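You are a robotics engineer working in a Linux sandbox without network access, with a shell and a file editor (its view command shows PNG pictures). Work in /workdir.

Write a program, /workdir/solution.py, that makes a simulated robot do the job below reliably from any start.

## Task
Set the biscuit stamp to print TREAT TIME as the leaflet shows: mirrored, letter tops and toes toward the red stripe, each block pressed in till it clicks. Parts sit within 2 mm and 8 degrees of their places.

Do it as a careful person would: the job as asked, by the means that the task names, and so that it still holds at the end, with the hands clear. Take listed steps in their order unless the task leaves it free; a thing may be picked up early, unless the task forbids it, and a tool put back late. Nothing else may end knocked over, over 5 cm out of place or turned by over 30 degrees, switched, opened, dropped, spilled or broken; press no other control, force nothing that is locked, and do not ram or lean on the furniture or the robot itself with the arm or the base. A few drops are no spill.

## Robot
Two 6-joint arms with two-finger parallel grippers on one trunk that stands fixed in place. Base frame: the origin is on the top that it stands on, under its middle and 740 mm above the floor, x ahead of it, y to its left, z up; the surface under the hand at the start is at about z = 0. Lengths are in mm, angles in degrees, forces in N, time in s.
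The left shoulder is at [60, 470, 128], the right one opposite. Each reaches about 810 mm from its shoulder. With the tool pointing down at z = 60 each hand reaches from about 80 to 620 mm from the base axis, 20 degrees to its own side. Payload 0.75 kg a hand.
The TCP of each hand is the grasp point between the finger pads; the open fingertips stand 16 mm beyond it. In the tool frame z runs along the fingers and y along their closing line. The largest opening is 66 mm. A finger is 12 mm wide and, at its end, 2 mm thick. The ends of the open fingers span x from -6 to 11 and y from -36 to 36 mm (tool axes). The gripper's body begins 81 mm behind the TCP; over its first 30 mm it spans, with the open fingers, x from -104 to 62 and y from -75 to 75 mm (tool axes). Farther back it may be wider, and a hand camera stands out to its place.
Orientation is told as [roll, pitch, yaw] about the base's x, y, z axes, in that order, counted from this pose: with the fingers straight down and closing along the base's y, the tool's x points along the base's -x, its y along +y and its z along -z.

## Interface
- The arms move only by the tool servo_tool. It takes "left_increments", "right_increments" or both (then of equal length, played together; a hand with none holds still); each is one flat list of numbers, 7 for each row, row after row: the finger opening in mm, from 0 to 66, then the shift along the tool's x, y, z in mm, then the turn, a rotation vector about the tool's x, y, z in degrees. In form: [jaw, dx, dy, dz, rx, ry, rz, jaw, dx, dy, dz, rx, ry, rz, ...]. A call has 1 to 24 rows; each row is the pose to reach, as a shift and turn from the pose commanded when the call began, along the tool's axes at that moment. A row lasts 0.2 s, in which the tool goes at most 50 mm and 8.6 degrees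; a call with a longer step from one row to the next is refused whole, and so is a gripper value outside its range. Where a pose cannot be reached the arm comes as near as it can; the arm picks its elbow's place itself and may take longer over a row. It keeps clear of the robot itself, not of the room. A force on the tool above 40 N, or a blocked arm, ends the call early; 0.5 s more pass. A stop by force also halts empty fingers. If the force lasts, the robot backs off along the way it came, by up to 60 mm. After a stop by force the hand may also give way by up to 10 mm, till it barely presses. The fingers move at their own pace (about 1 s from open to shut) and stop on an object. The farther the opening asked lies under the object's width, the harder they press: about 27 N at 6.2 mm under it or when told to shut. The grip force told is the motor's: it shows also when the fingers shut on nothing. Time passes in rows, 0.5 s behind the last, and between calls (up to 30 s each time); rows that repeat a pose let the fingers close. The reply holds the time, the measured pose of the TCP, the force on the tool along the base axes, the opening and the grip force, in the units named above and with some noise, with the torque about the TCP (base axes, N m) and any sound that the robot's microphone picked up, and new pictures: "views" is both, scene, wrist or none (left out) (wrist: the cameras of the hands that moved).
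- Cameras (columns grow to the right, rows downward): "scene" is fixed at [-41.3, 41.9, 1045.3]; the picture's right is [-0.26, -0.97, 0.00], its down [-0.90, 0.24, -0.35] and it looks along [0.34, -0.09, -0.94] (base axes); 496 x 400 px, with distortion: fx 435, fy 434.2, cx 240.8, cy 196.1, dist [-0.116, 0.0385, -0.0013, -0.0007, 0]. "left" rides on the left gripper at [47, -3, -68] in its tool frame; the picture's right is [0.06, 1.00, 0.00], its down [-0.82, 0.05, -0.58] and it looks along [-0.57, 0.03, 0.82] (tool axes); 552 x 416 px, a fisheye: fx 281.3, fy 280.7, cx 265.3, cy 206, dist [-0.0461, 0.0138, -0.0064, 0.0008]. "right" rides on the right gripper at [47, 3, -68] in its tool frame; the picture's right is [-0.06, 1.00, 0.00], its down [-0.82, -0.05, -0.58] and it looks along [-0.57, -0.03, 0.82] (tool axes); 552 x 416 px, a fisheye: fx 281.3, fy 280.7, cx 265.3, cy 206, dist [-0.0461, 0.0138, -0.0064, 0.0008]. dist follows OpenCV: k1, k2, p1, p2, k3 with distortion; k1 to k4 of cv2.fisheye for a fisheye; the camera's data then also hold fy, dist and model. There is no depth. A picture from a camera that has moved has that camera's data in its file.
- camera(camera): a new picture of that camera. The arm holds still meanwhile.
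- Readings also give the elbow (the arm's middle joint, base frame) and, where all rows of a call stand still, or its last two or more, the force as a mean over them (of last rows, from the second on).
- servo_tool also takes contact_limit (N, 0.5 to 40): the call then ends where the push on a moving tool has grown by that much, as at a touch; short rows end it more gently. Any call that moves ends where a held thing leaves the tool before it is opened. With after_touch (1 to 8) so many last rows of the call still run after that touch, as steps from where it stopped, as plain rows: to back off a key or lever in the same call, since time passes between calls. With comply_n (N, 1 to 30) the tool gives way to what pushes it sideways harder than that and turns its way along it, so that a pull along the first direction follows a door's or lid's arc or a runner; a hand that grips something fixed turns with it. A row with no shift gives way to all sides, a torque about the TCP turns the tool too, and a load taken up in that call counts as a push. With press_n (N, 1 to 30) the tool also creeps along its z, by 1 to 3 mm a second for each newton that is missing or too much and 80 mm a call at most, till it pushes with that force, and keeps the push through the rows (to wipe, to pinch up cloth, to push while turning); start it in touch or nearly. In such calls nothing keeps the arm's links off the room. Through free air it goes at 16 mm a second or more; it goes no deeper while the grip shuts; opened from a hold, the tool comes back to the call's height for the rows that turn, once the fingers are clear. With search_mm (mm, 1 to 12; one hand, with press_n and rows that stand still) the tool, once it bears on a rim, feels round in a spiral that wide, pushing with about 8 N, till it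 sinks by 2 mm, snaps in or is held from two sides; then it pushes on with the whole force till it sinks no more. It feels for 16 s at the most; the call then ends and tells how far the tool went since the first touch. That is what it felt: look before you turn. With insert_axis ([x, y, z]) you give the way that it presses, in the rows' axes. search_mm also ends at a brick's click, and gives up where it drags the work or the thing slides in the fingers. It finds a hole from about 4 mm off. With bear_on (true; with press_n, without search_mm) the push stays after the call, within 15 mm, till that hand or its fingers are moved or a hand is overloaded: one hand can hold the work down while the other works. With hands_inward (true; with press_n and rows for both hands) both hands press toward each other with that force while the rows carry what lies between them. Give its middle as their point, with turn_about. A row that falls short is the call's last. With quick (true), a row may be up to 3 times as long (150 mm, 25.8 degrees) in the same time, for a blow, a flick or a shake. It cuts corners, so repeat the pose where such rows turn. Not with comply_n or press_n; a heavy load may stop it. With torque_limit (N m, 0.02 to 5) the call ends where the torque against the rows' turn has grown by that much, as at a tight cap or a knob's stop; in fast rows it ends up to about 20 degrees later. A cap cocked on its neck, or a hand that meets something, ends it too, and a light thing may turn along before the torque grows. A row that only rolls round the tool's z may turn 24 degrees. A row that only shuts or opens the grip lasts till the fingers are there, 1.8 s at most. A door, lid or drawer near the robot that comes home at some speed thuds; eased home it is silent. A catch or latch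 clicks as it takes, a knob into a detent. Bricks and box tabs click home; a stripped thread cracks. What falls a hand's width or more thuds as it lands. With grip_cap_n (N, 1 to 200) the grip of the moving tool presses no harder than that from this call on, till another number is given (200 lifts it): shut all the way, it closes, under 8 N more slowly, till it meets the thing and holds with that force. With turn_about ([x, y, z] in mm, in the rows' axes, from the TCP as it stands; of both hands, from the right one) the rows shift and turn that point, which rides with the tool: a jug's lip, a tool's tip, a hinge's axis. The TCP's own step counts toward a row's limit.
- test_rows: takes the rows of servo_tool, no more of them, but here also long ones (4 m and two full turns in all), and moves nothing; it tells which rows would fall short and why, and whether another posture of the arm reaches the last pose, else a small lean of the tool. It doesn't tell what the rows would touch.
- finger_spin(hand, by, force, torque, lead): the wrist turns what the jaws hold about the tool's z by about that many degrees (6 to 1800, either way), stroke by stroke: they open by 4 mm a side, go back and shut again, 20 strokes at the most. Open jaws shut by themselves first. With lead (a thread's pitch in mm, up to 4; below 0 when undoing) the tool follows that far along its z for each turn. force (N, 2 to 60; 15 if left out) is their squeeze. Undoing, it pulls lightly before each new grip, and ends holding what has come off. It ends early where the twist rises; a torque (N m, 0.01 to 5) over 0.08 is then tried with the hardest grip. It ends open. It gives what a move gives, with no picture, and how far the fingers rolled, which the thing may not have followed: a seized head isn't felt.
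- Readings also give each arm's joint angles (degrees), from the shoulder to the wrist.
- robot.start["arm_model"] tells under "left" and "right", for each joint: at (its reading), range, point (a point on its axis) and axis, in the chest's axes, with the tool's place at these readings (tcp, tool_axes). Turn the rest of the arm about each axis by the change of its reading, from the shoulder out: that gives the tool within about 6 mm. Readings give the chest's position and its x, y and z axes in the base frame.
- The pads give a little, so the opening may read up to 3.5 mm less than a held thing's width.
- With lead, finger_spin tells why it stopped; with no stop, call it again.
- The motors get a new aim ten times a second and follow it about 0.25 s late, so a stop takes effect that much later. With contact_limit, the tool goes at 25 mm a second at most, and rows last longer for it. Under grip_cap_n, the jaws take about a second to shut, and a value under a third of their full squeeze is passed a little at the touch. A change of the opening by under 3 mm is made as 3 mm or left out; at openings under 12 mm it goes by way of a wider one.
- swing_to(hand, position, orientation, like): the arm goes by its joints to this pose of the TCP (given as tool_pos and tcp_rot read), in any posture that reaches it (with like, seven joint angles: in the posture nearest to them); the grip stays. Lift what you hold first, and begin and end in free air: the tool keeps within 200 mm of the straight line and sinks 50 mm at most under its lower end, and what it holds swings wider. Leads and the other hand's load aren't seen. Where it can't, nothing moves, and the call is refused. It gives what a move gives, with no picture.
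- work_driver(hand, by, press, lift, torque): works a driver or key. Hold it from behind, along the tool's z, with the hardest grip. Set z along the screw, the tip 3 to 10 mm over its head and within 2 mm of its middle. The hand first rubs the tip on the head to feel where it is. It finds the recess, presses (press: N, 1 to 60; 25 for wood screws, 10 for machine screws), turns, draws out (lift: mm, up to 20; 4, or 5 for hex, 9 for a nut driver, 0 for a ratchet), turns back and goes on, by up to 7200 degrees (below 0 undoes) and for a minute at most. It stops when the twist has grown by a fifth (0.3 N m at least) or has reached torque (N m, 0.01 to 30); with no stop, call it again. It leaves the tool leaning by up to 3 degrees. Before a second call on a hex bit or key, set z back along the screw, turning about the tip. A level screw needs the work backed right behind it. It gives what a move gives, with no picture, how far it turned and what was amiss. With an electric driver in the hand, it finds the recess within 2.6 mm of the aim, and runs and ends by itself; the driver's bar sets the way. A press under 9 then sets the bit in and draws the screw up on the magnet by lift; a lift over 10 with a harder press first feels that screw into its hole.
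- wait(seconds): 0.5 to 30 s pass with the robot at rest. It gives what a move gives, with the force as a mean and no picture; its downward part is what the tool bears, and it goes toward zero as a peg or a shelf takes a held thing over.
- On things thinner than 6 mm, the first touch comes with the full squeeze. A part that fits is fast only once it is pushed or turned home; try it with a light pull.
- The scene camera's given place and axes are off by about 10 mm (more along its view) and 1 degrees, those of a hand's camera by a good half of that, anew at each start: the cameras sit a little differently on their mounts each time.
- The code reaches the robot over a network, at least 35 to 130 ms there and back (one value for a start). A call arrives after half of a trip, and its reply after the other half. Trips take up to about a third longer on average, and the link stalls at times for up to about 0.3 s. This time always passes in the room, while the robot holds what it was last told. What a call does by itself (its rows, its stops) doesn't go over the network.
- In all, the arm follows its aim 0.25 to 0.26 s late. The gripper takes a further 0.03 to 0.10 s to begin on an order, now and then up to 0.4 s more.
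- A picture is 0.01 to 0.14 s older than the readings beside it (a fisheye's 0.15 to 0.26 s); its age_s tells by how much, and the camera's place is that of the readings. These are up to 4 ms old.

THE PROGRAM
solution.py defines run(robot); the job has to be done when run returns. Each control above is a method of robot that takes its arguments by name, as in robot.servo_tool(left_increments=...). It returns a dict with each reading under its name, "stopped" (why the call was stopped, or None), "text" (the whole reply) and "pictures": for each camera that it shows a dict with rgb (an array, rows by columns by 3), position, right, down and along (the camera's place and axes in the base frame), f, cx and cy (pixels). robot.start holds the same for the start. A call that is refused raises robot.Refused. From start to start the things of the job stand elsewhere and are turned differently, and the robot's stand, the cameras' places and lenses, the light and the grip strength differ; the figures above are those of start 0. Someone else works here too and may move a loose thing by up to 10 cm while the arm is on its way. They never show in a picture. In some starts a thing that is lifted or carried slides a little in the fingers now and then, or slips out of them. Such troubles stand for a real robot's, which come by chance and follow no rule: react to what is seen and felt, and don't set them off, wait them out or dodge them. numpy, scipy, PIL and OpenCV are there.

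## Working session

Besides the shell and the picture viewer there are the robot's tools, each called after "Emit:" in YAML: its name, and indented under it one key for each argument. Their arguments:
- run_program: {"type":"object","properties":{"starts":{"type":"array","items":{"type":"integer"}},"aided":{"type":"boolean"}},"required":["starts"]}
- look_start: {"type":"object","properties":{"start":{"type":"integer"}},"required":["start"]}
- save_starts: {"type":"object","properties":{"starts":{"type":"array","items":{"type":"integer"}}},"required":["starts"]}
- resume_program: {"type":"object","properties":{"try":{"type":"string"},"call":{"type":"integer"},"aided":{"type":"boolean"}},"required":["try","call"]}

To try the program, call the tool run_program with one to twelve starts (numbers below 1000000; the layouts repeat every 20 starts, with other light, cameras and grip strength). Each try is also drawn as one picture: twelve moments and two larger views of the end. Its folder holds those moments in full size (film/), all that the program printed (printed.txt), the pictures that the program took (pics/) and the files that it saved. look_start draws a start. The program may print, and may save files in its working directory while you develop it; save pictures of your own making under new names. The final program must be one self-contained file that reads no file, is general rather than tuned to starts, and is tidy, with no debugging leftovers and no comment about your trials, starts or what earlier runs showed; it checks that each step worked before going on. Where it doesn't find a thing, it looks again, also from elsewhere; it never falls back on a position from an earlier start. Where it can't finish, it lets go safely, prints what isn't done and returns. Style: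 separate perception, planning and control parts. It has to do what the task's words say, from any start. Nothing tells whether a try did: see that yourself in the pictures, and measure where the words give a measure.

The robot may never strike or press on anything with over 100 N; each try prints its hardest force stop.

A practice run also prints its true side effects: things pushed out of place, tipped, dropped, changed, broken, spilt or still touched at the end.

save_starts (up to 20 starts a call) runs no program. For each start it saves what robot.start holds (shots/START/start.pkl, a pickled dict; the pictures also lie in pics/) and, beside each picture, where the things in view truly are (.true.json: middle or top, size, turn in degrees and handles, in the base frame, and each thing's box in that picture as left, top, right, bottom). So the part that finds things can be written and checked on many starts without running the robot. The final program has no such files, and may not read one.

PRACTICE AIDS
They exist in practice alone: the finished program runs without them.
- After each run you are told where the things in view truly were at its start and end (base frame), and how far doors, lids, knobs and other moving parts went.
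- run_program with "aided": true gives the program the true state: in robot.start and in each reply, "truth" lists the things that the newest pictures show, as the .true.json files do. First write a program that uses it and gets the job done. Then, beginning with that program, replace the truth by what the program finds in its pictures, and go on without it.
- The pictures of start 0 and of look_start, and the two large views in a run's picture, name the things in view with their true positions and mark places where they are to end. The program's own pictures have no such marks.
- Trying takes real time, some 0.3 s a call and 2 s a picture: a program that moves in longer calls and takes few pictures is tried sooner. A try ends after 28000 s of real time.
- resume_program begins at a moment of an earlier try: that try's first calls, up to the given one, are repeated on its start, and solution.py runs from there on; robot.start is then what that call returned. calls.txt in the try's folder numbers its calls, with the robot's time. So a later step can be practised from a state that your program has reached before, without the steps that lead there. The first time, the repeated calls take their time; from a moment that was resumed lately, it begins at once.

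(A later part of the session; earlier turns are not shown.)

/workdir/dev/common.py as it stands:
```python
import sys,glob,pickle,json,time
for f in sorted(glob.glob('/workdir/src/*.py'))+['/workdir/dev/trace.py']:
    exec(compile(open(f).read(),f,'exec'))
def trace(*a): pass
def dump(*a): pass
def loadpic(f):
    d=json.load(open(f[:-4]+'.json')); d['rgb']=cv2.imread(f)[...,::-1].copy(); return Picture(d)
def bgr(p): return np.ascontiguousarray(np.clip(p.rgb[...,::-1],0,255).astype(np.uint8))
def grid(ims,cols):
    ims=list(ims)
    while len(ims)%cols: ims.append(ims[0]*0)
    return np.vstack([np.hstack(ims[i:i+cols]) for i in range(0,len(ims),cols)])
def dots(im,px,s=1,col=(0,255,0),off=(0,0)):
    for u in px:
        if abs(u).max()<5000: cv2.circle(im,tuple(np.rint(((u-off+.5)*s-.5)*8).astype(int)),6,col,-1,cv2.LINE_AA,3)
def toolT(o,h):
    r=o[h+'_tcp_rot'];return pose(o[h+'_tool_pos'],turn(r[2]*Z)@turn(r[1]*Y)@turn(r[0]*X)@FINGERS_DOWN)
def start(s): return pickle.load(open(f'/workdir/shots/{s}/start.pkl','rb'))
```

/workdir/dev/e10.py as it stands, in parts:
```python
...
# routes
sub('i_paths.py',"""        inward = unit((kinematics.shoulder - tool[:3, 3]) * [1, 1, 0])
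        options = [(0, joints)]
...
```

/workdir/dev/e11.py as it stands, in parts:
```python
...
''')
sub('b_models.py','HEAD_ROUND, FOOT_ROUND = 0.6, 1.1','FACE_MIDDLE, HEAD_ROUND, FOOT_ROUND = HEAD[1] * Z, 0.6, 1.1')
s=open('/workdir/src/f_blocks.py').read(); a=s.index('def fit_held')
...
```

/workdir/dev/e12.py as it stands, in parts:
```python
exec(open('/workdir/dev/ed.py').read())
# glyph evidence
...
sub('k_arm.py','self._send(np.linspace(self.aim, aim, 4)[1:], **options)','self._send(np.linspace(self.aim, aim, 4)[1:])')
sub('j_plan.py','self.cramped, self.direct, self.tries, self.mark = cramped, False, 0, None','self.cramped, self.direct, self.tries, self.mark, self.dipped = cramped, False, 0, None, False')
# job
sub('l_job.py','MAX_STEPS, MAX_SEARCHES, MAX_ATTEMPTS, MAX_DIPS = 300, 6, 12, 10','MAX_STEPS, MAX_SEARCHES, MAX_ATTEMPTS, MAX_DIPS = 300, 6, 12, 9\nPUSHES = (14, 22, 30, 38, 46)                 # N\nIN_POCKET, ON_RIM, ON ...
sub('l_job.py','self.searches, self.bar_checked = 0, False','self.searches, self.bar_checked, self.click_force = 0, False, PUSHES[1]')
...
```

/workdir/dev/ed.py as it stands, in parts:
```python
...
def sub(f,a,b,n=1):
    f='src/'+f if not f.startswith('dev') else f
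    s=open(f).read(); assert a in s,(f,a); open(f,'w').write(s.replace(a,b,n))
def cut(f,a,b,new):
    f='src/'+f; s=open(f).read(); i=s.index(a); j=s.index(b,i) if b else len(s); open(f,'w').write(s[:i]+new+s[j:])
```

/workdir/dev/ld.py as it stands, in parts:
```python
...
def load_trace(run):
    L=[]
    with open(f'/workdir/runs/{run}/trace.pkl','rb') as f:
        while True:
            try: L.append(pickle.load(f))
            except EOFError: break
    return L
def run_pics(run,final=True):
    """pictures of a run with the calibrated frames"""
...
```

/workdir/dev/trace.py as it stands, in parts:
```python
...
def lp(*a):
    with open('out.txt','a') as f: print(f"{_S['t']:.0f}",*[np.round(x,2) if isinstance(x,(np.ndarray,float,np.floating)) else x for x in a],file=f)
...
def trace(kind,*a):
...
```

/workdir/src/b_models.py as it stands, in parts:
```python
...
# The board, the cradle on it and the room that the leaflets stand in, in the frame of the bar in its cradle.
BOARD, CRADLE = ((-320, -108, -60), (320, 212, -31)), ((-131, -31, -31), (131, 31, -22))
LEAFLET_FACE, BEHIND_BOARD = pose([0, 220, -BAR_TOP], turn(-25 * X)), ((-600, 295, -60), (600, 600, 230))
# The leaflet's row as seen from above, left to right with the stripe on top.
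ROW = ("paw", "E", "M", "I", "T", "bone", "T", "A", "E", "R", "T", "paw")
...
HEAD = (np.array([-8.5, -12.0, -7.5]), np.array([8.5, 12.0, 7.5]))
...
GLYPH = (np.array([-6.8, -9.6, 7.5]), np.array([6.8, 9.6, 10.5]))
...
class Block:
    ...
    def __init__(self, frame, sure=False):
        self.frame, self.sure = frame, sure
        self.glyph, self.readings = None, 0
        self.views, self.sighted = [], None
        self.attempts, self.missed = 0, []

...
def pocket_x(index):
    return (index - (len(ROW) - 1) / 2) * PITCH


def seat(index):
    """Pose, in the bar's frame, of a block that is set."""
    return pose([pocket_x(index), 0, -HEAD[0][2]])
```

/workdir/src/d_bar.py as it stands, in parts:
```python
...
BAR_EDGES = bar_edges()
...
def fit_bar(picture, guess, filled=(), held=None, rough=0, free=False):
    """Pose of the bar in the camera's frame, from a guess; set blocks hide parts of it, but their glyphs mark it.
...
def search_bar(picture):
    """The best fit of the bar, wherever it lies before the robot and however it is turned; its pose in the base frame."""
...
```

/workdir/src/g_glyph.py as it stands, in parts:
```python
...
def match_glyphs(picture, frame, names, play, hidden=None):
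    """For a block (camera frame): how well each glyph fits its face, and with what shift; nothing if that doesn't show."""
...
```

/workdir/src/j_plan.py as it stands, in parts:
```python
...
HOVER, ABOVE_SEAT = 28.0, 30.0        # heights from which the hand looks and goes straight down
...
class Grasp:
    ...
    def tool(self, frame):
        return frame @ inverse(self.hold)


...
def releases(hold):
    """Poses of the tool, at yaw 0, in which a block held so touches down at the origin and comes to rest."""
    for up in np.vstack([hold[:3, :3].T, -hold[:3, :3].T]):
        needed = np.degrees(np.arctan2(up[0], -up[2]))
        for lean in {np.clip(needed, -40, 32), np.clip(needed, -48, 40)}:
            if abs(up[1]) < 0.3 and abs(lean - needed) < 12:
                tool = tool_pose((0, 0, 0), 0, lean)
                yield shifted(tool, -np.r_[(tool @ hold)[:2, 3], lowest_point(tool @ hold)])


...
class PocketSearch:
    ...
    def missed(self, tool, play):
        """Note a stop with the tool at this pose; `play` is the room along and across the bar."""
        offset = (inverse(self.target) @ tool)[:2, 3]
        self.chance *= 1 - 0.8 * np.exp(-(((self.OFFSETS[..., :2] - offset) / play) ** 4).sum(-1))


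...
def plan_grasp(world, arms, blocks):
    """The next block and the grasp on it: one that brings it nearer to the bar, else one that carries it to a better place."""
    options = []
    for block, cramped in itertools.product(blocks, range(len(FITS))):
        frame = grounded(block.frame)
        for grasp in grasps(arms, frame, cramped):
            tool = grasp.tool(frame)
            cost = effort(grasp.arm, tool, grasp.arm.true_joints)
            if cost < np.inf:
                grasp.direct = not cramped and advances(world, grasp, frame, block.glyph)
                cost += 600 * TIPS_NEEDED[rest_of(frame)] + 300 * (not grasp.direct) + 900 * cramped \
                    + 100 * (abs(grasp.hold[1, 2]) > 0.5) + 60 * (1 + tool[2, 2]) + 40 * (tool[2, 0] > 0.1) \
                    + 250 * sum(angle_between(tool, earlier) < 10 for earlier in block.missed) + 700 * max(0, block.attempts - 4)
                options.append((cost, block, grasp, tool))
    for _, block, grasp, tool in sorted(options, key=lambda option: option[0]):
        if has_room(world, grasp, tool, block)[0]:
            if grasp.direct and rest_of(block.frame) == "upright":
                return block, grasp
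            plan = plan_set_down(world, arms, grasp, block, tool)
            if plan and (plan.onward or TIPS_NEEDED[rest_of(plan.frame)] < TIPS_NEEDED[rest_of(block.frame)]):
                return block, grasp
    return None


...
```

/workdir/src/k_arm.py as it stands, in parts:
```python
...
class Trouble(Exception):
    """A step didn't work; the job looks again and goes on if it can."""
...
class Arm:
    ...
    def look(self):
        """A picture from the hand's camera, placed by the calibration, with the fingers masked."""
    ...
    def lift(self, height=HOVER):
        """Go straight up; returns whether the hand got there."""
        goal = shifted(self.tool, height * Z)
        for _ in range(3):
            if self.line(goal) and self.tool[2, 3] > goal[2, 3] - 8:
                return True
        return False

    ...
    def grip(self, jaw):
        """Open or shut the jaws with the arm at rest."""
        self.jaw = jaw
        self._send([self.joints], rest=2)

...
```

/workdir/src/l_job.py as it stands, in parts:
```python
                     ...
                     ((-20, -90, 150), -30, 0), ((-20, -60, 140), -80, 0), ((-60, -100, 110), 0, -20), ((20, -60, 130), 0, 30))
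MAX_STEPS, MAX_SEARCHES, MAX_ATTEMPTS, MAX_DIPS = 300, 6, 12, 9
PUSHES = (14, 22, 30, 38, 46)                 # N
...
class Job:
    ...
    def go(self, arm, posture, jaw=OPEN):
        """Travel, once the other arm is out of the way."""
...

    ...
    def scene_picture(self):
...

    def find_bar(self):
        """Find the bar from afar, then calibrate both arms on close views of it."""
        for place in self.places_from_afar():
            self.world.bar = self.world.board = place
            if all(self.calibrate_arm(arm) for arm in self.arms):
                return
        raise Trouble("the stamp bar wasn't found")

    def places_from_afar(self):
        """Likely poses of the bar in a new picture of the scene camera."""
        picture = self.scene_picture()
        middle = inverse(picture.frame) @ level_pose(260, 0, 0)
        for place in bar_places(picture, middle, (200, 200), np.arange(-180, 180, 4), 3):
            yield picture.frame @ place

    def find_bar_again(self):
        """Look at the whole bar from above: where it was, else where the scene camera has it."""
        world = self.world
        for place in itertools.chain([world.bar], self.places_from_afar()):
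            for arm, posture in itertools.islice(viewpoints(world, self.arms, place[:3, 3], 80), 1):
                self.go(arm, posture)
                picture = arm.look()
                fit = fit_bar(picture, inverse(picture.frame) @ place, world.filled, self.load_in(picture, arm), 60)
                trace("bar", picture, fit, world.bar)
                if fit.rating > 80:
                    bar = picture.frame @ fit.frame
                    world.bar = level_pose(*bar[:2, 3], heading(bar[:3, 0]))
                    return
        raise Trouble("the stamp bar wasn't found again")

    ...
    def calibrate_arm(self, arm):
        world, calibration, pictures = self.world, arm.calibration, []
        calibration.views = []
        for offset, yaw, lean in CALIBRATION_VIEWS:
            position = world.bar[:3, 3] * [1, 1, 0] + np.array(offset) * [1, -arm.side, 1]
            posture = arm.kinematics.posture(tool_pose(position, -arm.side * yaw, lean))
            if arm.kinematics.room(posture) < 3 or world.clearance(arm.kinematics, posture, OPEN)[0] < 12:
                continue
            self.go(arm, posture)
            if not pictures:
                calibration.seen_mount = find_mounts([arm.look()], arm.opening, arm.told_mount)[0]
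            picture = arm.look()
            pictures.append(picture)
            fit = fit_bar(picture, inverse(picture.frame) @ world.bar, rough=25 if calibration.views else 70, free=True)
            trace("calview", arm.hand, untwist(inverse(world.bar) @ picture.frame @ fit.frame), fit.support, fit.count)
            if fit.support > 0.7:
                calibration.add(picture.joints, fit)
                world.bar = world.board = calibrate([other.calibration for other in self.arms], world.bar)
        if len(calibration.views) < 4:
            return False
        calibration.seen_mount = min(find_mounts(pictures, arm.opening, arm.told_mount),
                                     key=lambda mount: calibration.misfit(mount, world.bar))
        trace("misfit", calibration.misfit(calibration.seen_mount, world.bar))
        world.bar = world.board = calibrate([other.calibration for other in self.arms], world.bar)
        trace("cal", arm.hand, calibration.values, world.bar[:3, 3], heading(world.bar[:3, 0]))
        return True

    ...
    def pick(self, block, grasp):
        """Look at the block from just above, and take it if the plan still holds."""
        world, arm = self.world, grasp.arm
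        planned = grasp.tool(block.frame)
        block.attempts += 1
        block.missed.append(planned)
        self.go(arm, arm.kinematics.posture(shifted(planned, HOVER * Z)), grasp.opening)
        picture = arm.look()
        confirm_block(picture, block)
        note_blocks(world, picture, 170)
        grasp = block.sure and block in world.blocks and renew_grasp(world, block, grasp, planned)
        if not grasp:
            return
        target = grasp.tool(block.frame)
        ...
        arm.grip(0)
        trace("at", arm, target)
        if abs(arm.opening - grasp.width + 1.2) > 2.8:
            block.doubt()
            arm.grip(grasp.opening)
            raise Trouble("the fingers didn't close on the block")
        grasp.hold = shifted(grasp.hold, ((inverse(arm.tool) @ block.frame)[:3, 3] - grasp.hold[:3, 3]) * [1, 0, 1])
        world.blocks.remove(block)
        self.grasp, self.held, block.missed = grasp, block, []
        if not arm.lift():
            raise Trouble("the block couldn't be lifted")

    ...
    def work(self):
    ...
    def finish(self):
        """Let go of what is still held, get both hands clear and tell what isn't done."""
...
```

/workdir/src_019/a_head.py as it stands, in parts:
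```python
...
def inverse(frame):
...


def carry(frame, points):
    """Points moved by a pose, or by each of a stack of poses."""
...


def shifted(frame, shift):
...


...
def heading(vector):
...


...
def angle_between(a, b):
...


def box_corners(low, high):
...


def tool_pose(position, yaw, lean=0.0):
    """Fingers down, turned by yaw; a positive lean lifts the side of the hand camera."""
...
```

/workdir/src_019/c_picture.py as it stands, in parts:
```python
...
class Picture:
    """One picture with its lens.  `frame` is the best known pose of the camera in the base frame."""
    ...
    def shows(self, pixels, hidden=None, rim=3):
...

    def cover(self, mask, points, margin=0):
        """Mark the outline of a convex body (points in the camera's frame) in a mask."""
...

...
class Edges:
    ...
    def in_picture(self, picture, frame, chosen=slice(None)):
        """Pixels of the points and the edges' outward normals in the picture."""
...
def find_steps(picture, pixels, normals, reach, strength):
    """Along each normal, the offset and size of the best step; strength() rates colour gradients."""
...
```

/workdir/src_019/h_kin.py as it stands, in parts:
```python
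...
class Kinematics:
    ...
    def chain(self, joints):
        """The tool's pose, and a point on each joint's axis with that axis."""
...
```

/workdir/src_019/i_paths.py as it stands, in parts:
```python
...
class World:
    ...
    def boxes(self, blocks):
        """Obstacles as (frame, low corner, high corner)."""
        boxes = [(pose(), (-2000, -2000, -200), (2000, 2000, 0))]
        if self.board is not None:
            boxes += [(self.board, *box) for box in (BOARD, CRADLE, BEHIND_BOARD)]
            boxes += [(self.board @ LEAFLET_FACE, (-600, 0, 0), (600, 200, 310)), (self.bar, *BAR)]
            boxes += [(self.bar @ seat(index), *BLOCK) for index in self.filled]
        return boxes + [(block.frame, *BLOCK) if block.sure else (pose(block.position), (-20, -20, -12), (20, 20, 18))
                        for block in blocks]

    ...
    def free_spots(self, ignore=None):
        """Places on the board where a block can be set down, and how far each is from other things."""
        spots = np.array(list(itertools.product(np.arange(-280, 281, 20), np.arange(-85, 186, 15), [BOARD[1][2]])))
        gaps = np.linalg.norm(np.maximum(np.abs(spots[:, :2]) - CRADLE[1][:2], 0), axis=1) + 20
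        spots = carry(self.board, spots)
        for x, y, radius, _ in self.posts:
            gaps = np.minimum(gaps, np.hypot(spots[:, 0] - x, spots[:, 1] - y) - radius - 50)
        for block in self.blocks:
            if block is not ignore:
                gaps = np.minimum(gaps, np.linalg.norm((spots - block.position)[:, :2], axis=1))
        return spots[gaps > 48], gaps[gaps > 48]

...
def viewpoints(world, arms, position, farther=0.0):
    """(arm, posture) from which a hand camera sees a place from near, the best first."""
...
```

View /workdir/v/a.png

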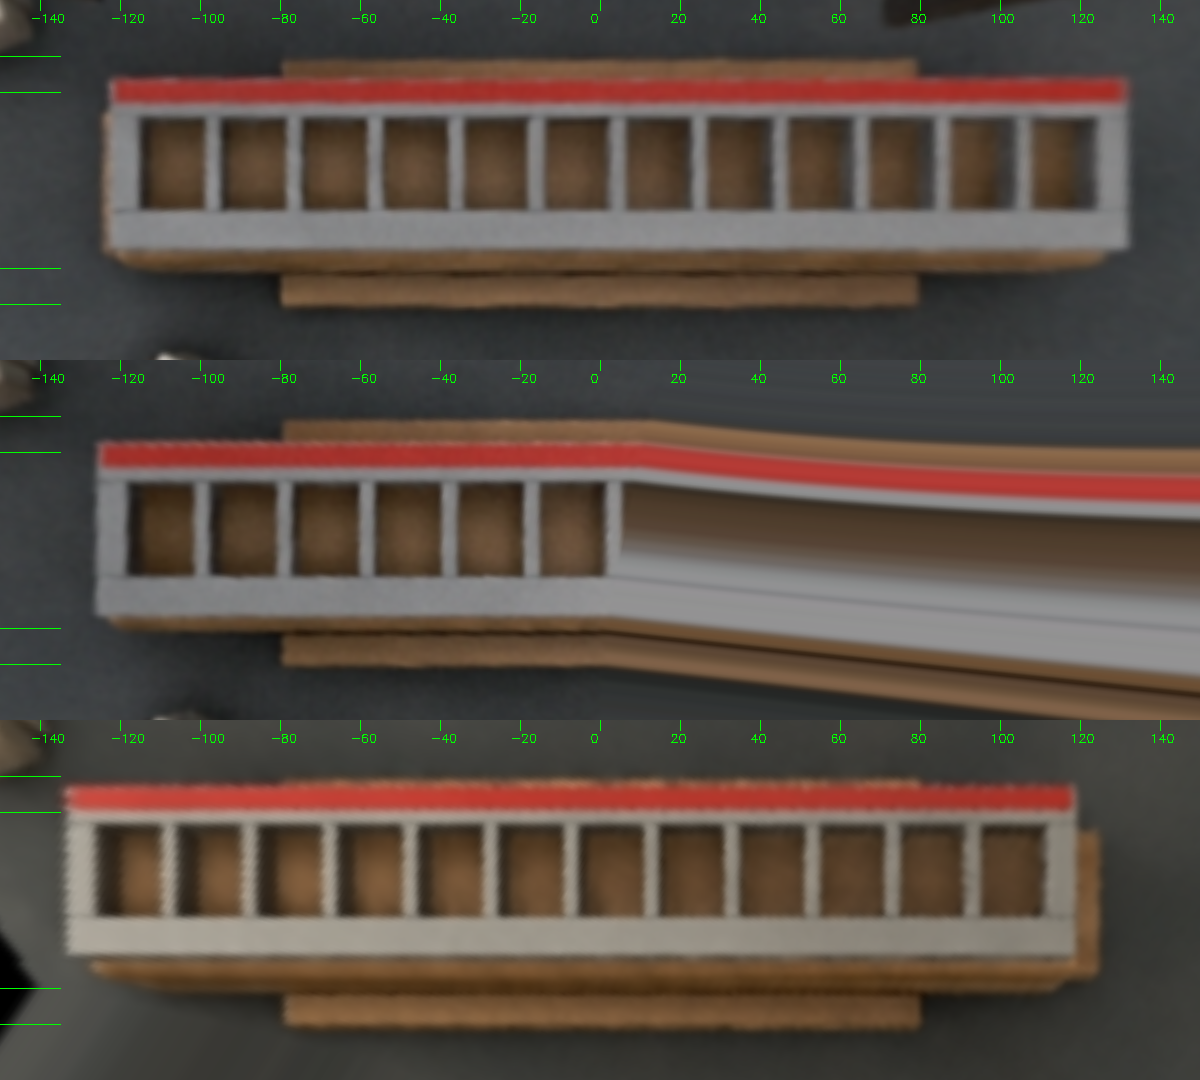

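```bash
cd /workdir && rm -rf src_021 && cp -r src src_021 && cat > /tmp/e.py <<'E'
exec(open('/workdir/dev/ed.py').read())
sub('b_models.py','''BOARD, CRADLE = ((-320, -108, -60), (320, 212, -31)), ((-131, -31, -31), (131, 31, -22))
''','''BOARD = ((-320, -108, -60), (320, 212, -31))
CRADLE = (((-80, -31, -31), (80, 31, -22)), ((-126, -19, -31), (126, 19, -22)))
''')
sub('i_paths.py','for box in (BOARD, CRADLE, BEHIND_BOARD)]','for box in (BOARD, *CRADLE, BEHIND_BOARD)]')
sub('i_paths.py','np.abs(spots[:, :2]) - CRADLE[1][:2], 0)','np.abs(spots[:, :2]) - np.max(CRADLE, (0, 1))[:2] - [5, 0], 0)')
sub('j_plan.py','abs(lean - needed) < 12','abs(lean - needed) < 16')
sub('j_plan.py','250 * sum(angle_between(tool, earlier) < 10 for earlier in block.missed)','250 * sum(angle_between(grasp.hold, hold) < 6 for hold in block.tried)')
sub('b_models.py','self.attempts, self.missed = 0, []','self.attempts, self.tried = 0, []')
sub('l_job.py','block.missed.append(planned)','block.tried.append(grasp.hold)')
sub('l_job.py','self.grasp, self.held, block.missed = grasp, block, []','self.grasp, self.held = grasp, block')
cut('l_job.py','    def find_bar(self):','    def find_bar_again','''    def find_bar(self):
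        """Find the bar from afar, then calibrate both arms on close views of it."""
        for picture in itertools.chain([Picture(self.robot.start["pictures"]["scene"])], self.overviews()):
            fit = search_bar(picture)
            trace("search", fit.frame[:2, 3], heading(fit.frame[:3, 0]), fit.support, fit.rating)
            if fit.rating > 150:
                self.world.bar = self.world.board = fit.frame
                if all(self.calibrate_arm(arm) for arm in self.arms):
                    return
        raise Trouble("the stamp bar wasn't found")

    def overviews(self):
        """New pictures of the table: the scene camera's, then the hands' from high up."""
        yield self.scene_picture()
        for (x, y), arm in itertools.product(OVERVIEWS, self.arms):
            self.go(arm, arm.kinematics.posture(tool_pose((x, y * arm.side, 230), 0)))
            yield arm.look()

''')
sub('l_job.py','itertools.chain([world.bar], self.places_from_afar())','itertools.chain([world.bar], (fit.frame for fit in map(search_bar, self.overviews()) if fit.rating > 100))')
sub('l_job.py','MAX_STEPS,','OVERVIEWS = ((200, 20), (300, 120), (170, 170))\nMAX_STEPS,') if False else None
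s=open('/workdir/src/l_job.py').read().replace('MAX_STEPS, MAX_SEARCHES','OVERVIEWS = ((200, 20), (300, 120), (170, 170))\nMAX_STEPS, MAX_SEARCHES',1).replace('if fit.support > 0.7:\n                calibration.add','if fit.support > 0.76:\n                calibration.add'); open('/workdir/src/l_job.py','w').write(s)
E
python /tmp/e.py; cat dev/ed.py; diff -r src_021 src | grep -c '^[<>]'; grep -n "def find_bar_again" -B3 -A3 src/l_job.py
cat > dev/x_drop.py <<'E'

# dev: drop blocks over the bar and take views
_ins=Job.insert; _rng=np.random.default_rng(1); _n=[0]
def _drop(self,index,place):
    _n[0]+=1
    if _n[0] in(1,2,3,5,7): return _ins(self,index,place)
    world,grasp,arm=self.world,self.grasp,self.grasp.arm
    off=np.r_[_rng.normal(0,7,2),ABOVE_SEAT+_rng.uniform(0,25)]
    self.go(arm,arm.kinematics.posture(shifted(grasp.tool(world.bar@place),off)))
    lp('DROP',index,off); arm.grip(40); self.grasp=self.held=None; arm.lift()
    for x in (-55,55):
        for a,posture in itertools.islice(viewpoints(world,[arm],carry(world.bar,[x,0,0]),40),1):
            self.go(a,posture); a.look(); lp('VIEW',x)
    if _n[0]>=12: raise RuntimeError
Job.insert=_drop
def run(robot):
    job=Job(robot); trace('start',robot.start); job.find_bar()
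    try: job.work()
    except RuntimeError: pass
    job.finish()
E
./b.sh dev/x_drop.py
```

```text
import os; os.chdir('/workdir')
def sub(f,a,b,n=1):
    f='src/'+f if not f.startswith('dev') else f
    s=open(f).read(); assert a in s,(f,a); open(f,'w').write(s.replace(a,b,n))
def cut(f,a,b,new):
    f='src/'+f; s=open(f).read(); i=s.index(a); j=s.index(b,i) if b else len(s); open(f,'w').write(s[:i]+new+s[j:])
45
76-            self.go(arm, arm.kinematics.posture(tool_pose((x, y * arm.side, 230), 0)))
77-            yield arm.look()
78-
79:    def find_bar_again(self):
80-        """Look at the whole bar from above: where it was, else where the scene camera has it."""
81-        world = self.world
82-        for place in itertools.chain([world.bar], (fit.frame for fit in map(search_bar, self.overviews()) if fit.rating > 100)):
```

Emit:
run_program:
  starts: [65,3,14]

```text
start 65: the program ran to its end; ended at 910 s after 544 calls; force stops 0; side effects: none; picture: runs/024_start65/film.png
truly, at the start (base frame, mm): type block middle [293.0, -99.0, 21.0], turned 51.0 degrees; type block middle [380.0, 172.0, 21.0], turned 43.0 degrees; type block middle [382.0, -227.0, 21.0], turned 68.0 degrees; type block middle [369.0, -39.0, 21.0], turned -51.0 degrees; type block middle [150.0, 50.0, 21.0], turned -151.0 degrees; type block middle [134.0, -85.0, 21.0], turned 84.0 degrees; type block middle [178.0, -27.0, 21.0], turned 89.0 degrees; type block middle [154.0, -256.0, 21.0], turned 6.0 degrees; type block middle [252.0, -228.0, 21.0], turned 134.0 degrees; type block middle [338.0, -79.0, 21.0], turned 109.0 degrees; type block middle [406.0, 28.0, 21.0], turned -166.0 degrees; type block middle [327.0, 14.0, 21.0], turned 163.0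 degrees; stamp parts board middle [285.0, 30.0, 10.0], turned -90.0 degrees; stamp bar middle [233.0, 30.0, 28.0], turned -90.0 degrees; stamp leaflet middle [612.0, -93.0, 133.0], turned -91.0 degrees; carton leaflet middle [631.0, 360.0, 133.0], turned 90.0 degrees
truly, at the end (base frame, mm): type block middle [184.0, -54.0, 21.0], turned 56.0 degrees; type block middle [232.0, 112.0, 49.0], turned -90.0 degrees; type block middle [62.0, 164.0, 9.0], turned -74.0 degrees; type block middle [232.0, 76.0, 49.0], turned -89.0 degrees; type block middle [175.0, -80.0, 21.0], turned 122.0 degrees; type block middle [131.0, -79.0, 21.0], turned 128.0 degrees; type block middle [177.0, -24.0, 21.0], turned 91.0 degrees; type block middle [233.0, 4.0, 49.0], turned -90.0 degrees; type block middle [233.0, -14.0, 49.0], turned -90.0 degrees; type block middle [233.0, -32.0, 49.0], turned -90.0 degrees; type block middle [234.0, -66.0, 54.0], turned -80.0 degrees
Trying again: the fingers met something on their way down.
Trying again: the fingers met something on their way down.
Not done: the right block hasn't clicked into pocket 1 (paw), 3 (M), 5 (T), 6 (bone), 7 (T), 11 (T), 12 (paw).

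start 3: the program ran to its end; ended at 1011 s after 610 calls; force stops 0; side effects: none; picture: runs/024_start3/film.png
truly, at the start (base frame, mm): type block middle [334.0, 22.0, 21.0], turned 130.0 degrees; type block middle [415.0, 197.0, 21.0], turned 53.0 degrees; type block middle [296.0, -278.0, 21.0], turned -16.0 degrees; type block middle [381.0, -108.0, 21.0], turned 22.0 degrees; type block middle [255.0, 178.0, 21.0], turned 11.0 degrees; type block middle [188.0, -295.0, 21.0], turned 83.0 degrees; type block middle [153.0, 140.0, 12.0], turned -155.0 degrees; type block middle [248.0, -309.0, 21.0], turned 157.0 degrees; type block middle [405.0, -326.0, 21.0], turned -76.0 degrees; type block middle [408.0, -11.0, 21.0], turned -27.0 degrees; type block middle [426.0, -67.0, 21.0], turned 65.0 degrees; type block middle [454.0, 107.0, 21.0], turned 176.0 degrees; stamp bar middle [283.0, -20.0, 28.0], turned -90.0 degrees; stamp parts board middle [335.0, -20.0, 10.0], turned -90.0 degrees; stamp leaflet middle [659.0, -140.0, 133.0], turned -83.0 degrees; carton leaflet middle [681.0, 310.0, 133.0], turned 90.0 degrees
truly, at the end (base frame, mm): type block middle [282.0, -118.0, 49.0], turned -91.0 degrees; type block middle [283.0, 62.0, 49.0], turned -90.0 degrees; type block middle [192.0, 86.0, 21.0], turned -60.0 degrees; type block middle [365.0, 1.0, 21.0], turned 0.0 degrees; type block middle [282.0, 8.0, 49.0], turned -91.0 degrees; type block middle [189.0, -81.0, 21.0], turned -76.0 degrees; type block middle [276.0, -30.0, 56.0], turned -92.0 degrees; type block middle [232.0, 11.0, 21.0], turned 134.0 degrees; type block middle [282.0, -64.0, 49.0], turned -90.0 degrees; type block middle [282.0, -82.0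, 49.0], turned -90.0 degrees; type block middle [117.0, -77.0, 13.0], turned 135.0 degrees; type block middle [454.0, 107.0, 21.0], turned 176.0 degrees
Trying again: the block met something on its way down.
Not done: the right block hasn't clicked into pocket 1 (paw), 3 (M), 4 (I), 6 (bone), 7 (T), 8 (A), 11 (T).

start 14: the program ran to its end; ended at 1057 s after 657 calls; force stops 0; side effects: none; picture: runs/024_start14/film.png
truly, at the start (base frame, mm): type block middle [344.0, -111.0, 21.0], turned 34.0 degrees; type block middle [418.0, 20.0, 21.0], turned 50.0 degrees; type block middle [422.0, -299.0, 21.0], turned 108.0 degrees; type block middle [400.0, 152.0, 21.0], turned 0.0 degrees; type block middle [191.0, 247.0, 21.0], turned -62.0 degrees; type block middle [207.0, 77.0, 21.0], turned -79.0 degrees; type block middle [221.0, 27.0, 21.0], turned 113.0 degrees; type block middle [228.0, -151.0, 21.0], turned -125.0 degrees; type block middle [331.0, -318.0, 21.0], turned 151.0 degrees; type block middle [353.0, 39.0, 21.0], turned -123.0 degrees; type block middle [357.0, -29.0, 21.0], turned -60.0 degrees; type block middle [362.0, 88.0, 21.0], turned 127.0 degrees; stamp bar middle [283.0, -20.0, 28.0], turned -90.0 degrees; stamp parts board middle [335.0, -20.0, 10.0], turned -90.0 degrees; stamp leaflet middle [640.0, -200.0, 133.0], turned -82.0 degrees; carton leaflet middle [681.0, 310.0, 133.0], turned 90.0 degrees
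truly, at the end (base frame, mm): type block middle [343.0, -113.0, 21.0], turned 32.0 degrees; type block middle [411.0, 60.0, 21.0], turned 60.0 degrees; type block middle [282.0, 44.0, 49.0], turned -90.0 degrees; type block middle [282.0, 26.0, 49.0], turned 90.0 degrees; type block middle [187.0, 6.0, 21.0], turned -115.0 degrees; type block middle [274.0, 4.0, 52.0], turned 166.0 degrees; type block middle [212.0, 40.0, 21.0], turned 107.0 degrees; type block middle [229.0, -98.0, 25.0], turned 11.0 degrees; type block middle [274.0, -59.0, 55.0], turned -55.0 degrees; type block middle [282.0, -82.0, 49.0], turned -90.0 degrees; type block middle [282.0, -28.0, 49.0], turned -90.0 degrees; type block middle [282.0, 80.0, 49.0], turned -90.0 degrees
Not done: the right block hasn't clicked into pocket 2 (E), 5 (T), 6 (bone), 8 (A), 9 (E), 11 (T), 12 (paw).
```

```bash
cd /workdir && grep -a "DROP\|TROUBLE\|search" runs/024_start*/out.txt | cut -c9-120; grep -a -B7 -A3 "TROUBLE" runs/024_start65/out.txt | cut -c1-150
cat > dev/t51.py <<'E'
exec(open('/workdir/dev/ld.py').read())
ims=[]
for run,n in(('024_start65',-2),('024_start65',-1),('024_start3',-2),('024_start3',-1),('024_start14',-2),('024_start14',-1)):
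    P=run_pics(run); ims.append(bgr(P[n]))
cv2.imwrite('v/a.png',grid(ims,2))
E
python dev/t51.py
```

```text
_start14/out.txt:0 search [271.79  -8.14] -89.68 0.89 336.0
_start14/out.txt:406 DROP 8 [ 2.42  5.75 33.6 ]
_start14/out.txt:540 DROP 4 [-9.12  6.34 40.58]
_start14/out.txt:719 DROP 4 [-3.76  4.07 43.74]
_start14/out.txt:787 DROP 7 [ 2.06  0.2  43.45]
_start14/out.txt:851 DROP 5 [-5.16 -1.14 37.58]
_start14/out.txt:970 DROP 7 [ 4.19  0.28 40.08]
_start14/out.txt:1044 DROP 7 [-5.47 -1.8  48.76]
_start3/out.txt:0 search [294.57 -25.26] -88.72 0.8 248.0
_start3/out.txt:350 DROP 11 [ 2.42  5.75 33.6 ]
_start3/out.txt:479 DROP 6 [-9.12  6.34 40.58]
_start3/out.txt:641 DROP 6 [-3.76  4.07 43.74]
_start3/out.txt:702 DROP 2 [ 2.06  0.2  43.45]
_start3/out.txt:782 DROP 7 [-5.16 -1.14 37.58]
_start3/out.txt:844 DROP 5 [ 4.19  0.28 40.08]
_start3/out.txt:920 TROUBLE the block met something on its way down
_start3/out.txt:995 DROP 6 [-5.47 -1.8  48.76]
_start65/out.txt:0 search [271.35  -4.8 ] -90.83 0.78 230.0
_start65/out.txt:333 DROP 8 [ 2.42  5.75 33.6 ]
_start65/out.txt:448 DROP 2 [-9.12  6.34 40.58]
_start65/out.txt:597 DROP 11 [-3.76  4.07 43.74]
_start65/out.txt:706 DROP 10 [ 2.06  0.2  43.45]
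_start65/out.txt:724 TROUBLE the fingers met something on their way down
_start65/out.txt:764 DROP 10 [-5.16 -1.14 37.58]
_start65/out.txt:832 DROP 11 [ 4.19  0.28 40.08]
_start65/out.txt:858 TROUBLE the fingers met something on their way down
_start65/out.txt:896 DROP 11 [-5.47 -1.8  48.76]
706 DROP 10 [ 2.06  0.2  43.45]
714 VIEW -55
716 VIEW 55
716 -- 5 set 4 sure 0 unsure  cpu 46
716 PLAN right flat None [132.14 -90.13  21.32] width 24.0 lean 0 yaw 66 att 0 cramped 0
720   refit [132.74 -89.63  21.26] moved [ 0.6   0.5  -0.06] 0.64 rating 0.8 0.92
720   identify [ 182.44 -121.33] on edge [ 171.17 -124.28   25.12] 0.83 whole True
724 TROUBLE the fingers met something on their way down
726 -- 5 set 5 sure 0 unsure  cpu 47
726 PLAN right on edge None [ 171.17 -124.28   25.12] width 17.0 lean -48 yaw 43 att 0 cramped 0
730   refit [ 171.06 -124.47   24.91] moved [-0.11 -0.19 -0.21] 1.83 rating 0.86 0.83
--
839 VIEW -55
841 VIEW 55
841 -- 5 set 4 sure 0 unsure  cpu 52
841 PLAN left flat None [132.74 -89.63  21.26] width 24.0 lean -20 yaw -115 att 1 cramped 0
852   refit [131.08 -83.97  21.05] moved [-1.66  5.66 -0.21] 1.68 rating 0.84 0.92
852   identify [ 133.21 -132.12] upright [ 128.14 -136.44   14.42] -0.47 whole False
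852   identify [195.71 -62.12] on edge [192.58 -64.53  19.9 ] 0.52 whole True
858 TROUBLE the fingers met something on their way down
859 -- 5 set 4 sure 1 unsure  cpu 53
870   identify [ 147.14 -112.23] upright [ 143.67 -114.85   27.71] 1.17 whole True
870   glyph ('paw', True) [(0.98, 'paw', 1), (0.54, 'paw', 0)] e 0.79
```

View /workdir/v/a.png

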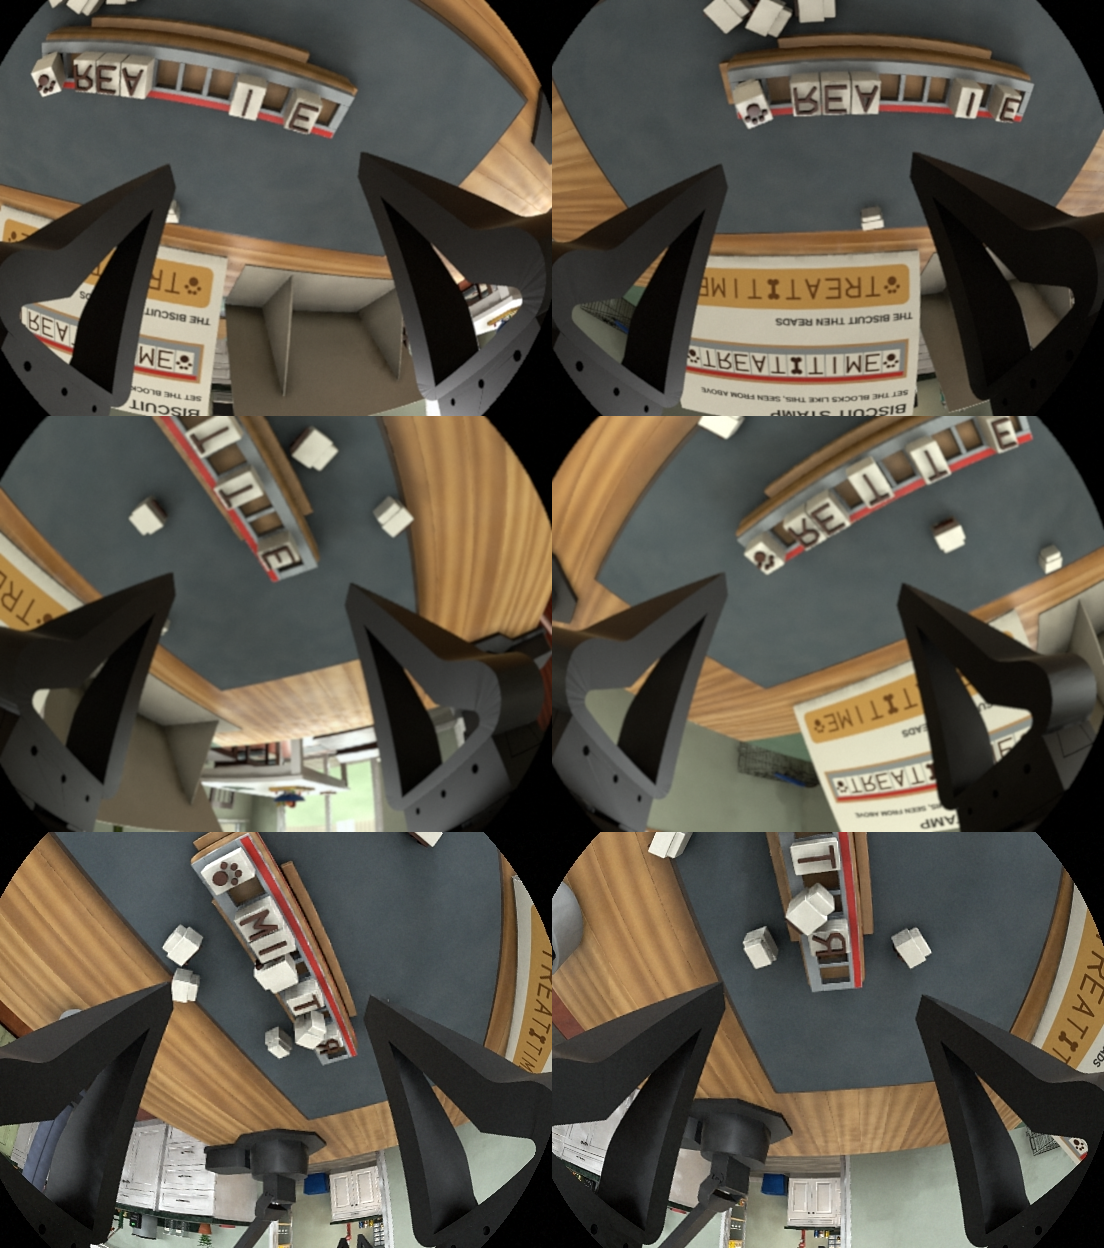

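```bash
cd /workdir && cat > dev/t52.py <<'E'
exec(open('/workdir/dev/ld.py').read())
for run in('024_start65','024_start3','024_start14'):
    P=run_pics(run); S=[d for k,d in load_trace(run) if k=='state']; print(run)
    for l in open(f'/workdir/runs/{run}/out.txt',errors='ignore'):
        if 'VIEW' not in l: continue
        t,x=float(l.split()[0]),float(l.split()[2]); p=min(P,key=lambda p:abs(p.call['reply']['t']-t)); w=[s for s in S if s['t']<t-1][-1]['world']
        fit=fit_bar(p,inverse(p.frame)@w['bar'],w['filled']); f=fit.frame; mask=p.hidden.copy()
        for i,box in itertools.product(w['filled'],(HEAD,GLYPH)): p.cover(mask,carry(f@seat(i),box_corners(*box)),2)
        px,n=BAR_EDGES.in_picture(p,f); sh=p.shows(px,mask); _,size=find_steps(p,px,n,1.,blue_falls); o=[]
        for i in range(12):
            if pocket_x(i)*x<0: continue
            if i in w['filled']: m=match_glyphs(p,f@seat(i),[ROW[i]],2); o.append(f'[{m[0][0]:.2f}]' if m else '[ -- ]')
            else: k=sh&(BAR_EDGES.line//4==i); o.append(f'{(k&(size<.035)).sum():2d}/{k.sum():2d} ')
        print(int(t),round(fit.rating),' '.join(o),end=' | ' if x<0 else '\n')
E
python dev/t52.py
```

```text
024_start65
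341 326  0/11  [0.93]  0/10  [0.93]  0/16   0/20  | 343 318  0/20   0/20   0/17  [0.95]  0/14   0/20 
453 239  0/18  [0.98]  0/ 4  [0.97]  0/ 8   0/20  | 455 164  0/17  [0.97]  0/ 9  [0.95]  0/ 8   0/20 
605 290  0/12  [0.93]  0/ 8  [0.93]  2/19   0/20  | 607 287  0/13  [0.93] [0.94] [0.95]  0/14   0/20 
714 292  0/12  [0.93]  0/ 7  [0.94]  0/16   0/20  | 716 288  0/13  [0.94] [0.92] [0.95]  0/14   0/20 
769 161  0/ 6  [0.92]  0/ 3  [0.98]  0/14   0/20  | 771 229  0/ 6  [0.90] [0.95] [0.96]  0/17   0/20 
839 296  0/12  [0.93]  0/10  [0.94]  1/18   0/20  | 841 290  0/13  [0.94] [0.95] [0.96]  0/14   0/20 
904 227  0/12  [0.94]  0/11  [0.94]  2/17   0/20  | 906 233  0/13  [0.93] [0.93] [0.93]  3/14  14/20 
024_start3
357 343  0/13  [0.93]  1/17   0/20   0/20   0/20  | 360 346  0/20   0/17  [0.96] [0.96]  0/12   0/20 
484 179  0/ 2  [0.92]  0/14   0/10  [0.96]  0/14  | 486 228  0/20   0/ 6  [0.93] [0.95]  0/14   0/20 
648 279  0/14  [0.94]  0/14   0/14  [0.98]  0/13  | 650 279  0/20   0/16  [0.96] [0.95]  0/ 6  [0.96]
709 283  0/14  [0.95]  0/14   0/15  [0.97]  0/13  | 711 278  0/20   0/17  [0.95] [0.96]  0/ 6  [0.96]
789 280  0/14  [0.95]  0/16   0/14  [0.97]  0/13  | 792 282  0/20   0/15  [0.95] [0.96]  0/ 6  [0.96]
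851 281  0/14  [0.95]  0/16   0/17  [0.95]  0/13  | 854 277  0/20   0/17  [0.94] [0.94]  0/ 6  [0.95]
1000 149  0/ 7  [0.89]  0/14   0/11  [0.94]  0/19  | 1005 153 17/20   9/16  [0.92] [0.93]  0/ 6  [0.92]
024_start14
413 278  0/20   0/14  [0.91] [0.88]  0/14   0/20  | 415 283  0/20   8/20  16/17  [0.94]  0/13   0/20 
545 202  0/20   0/14  [0.98] [0.99]  0/ 8   0/14  | 548 124 [0.98]  1/12   7/14  [0.96]  0/ 8   0/20 
724 167 [0.98]  0/ 8  [0.98] [0.99]  0/ 8   0/14  | 726 119 [0.98]  2/12   7/14  [0.96]  0/ 8   0/20 
792 90 [0.96]  0/ 2  [0.96] [0.99]  0/15   0/14  | 796 211 [0.97]  7/18  13/15  [0.96]  0/13   0/20 
856 115 [0.98]  0/ 8  [0.98] [0.99]  3/ 8   8/14  | 859 118 [0.98]  2/12  14/17  [0.97]  0/ 8   0/20 
977 118 [0.91]  1/10  [0.90] [0.90] 13/14  12/14  | 979 141 [0.95]  7/16  17/17  [0.94]  0/13   0/20 
1049 121 [0.98]  0/11  [0.97] [0.99]  4/ 8   8/14  | 1052 114 [0.98]  2/12  10/15  [0.97]  0/ 8   0/20 
```

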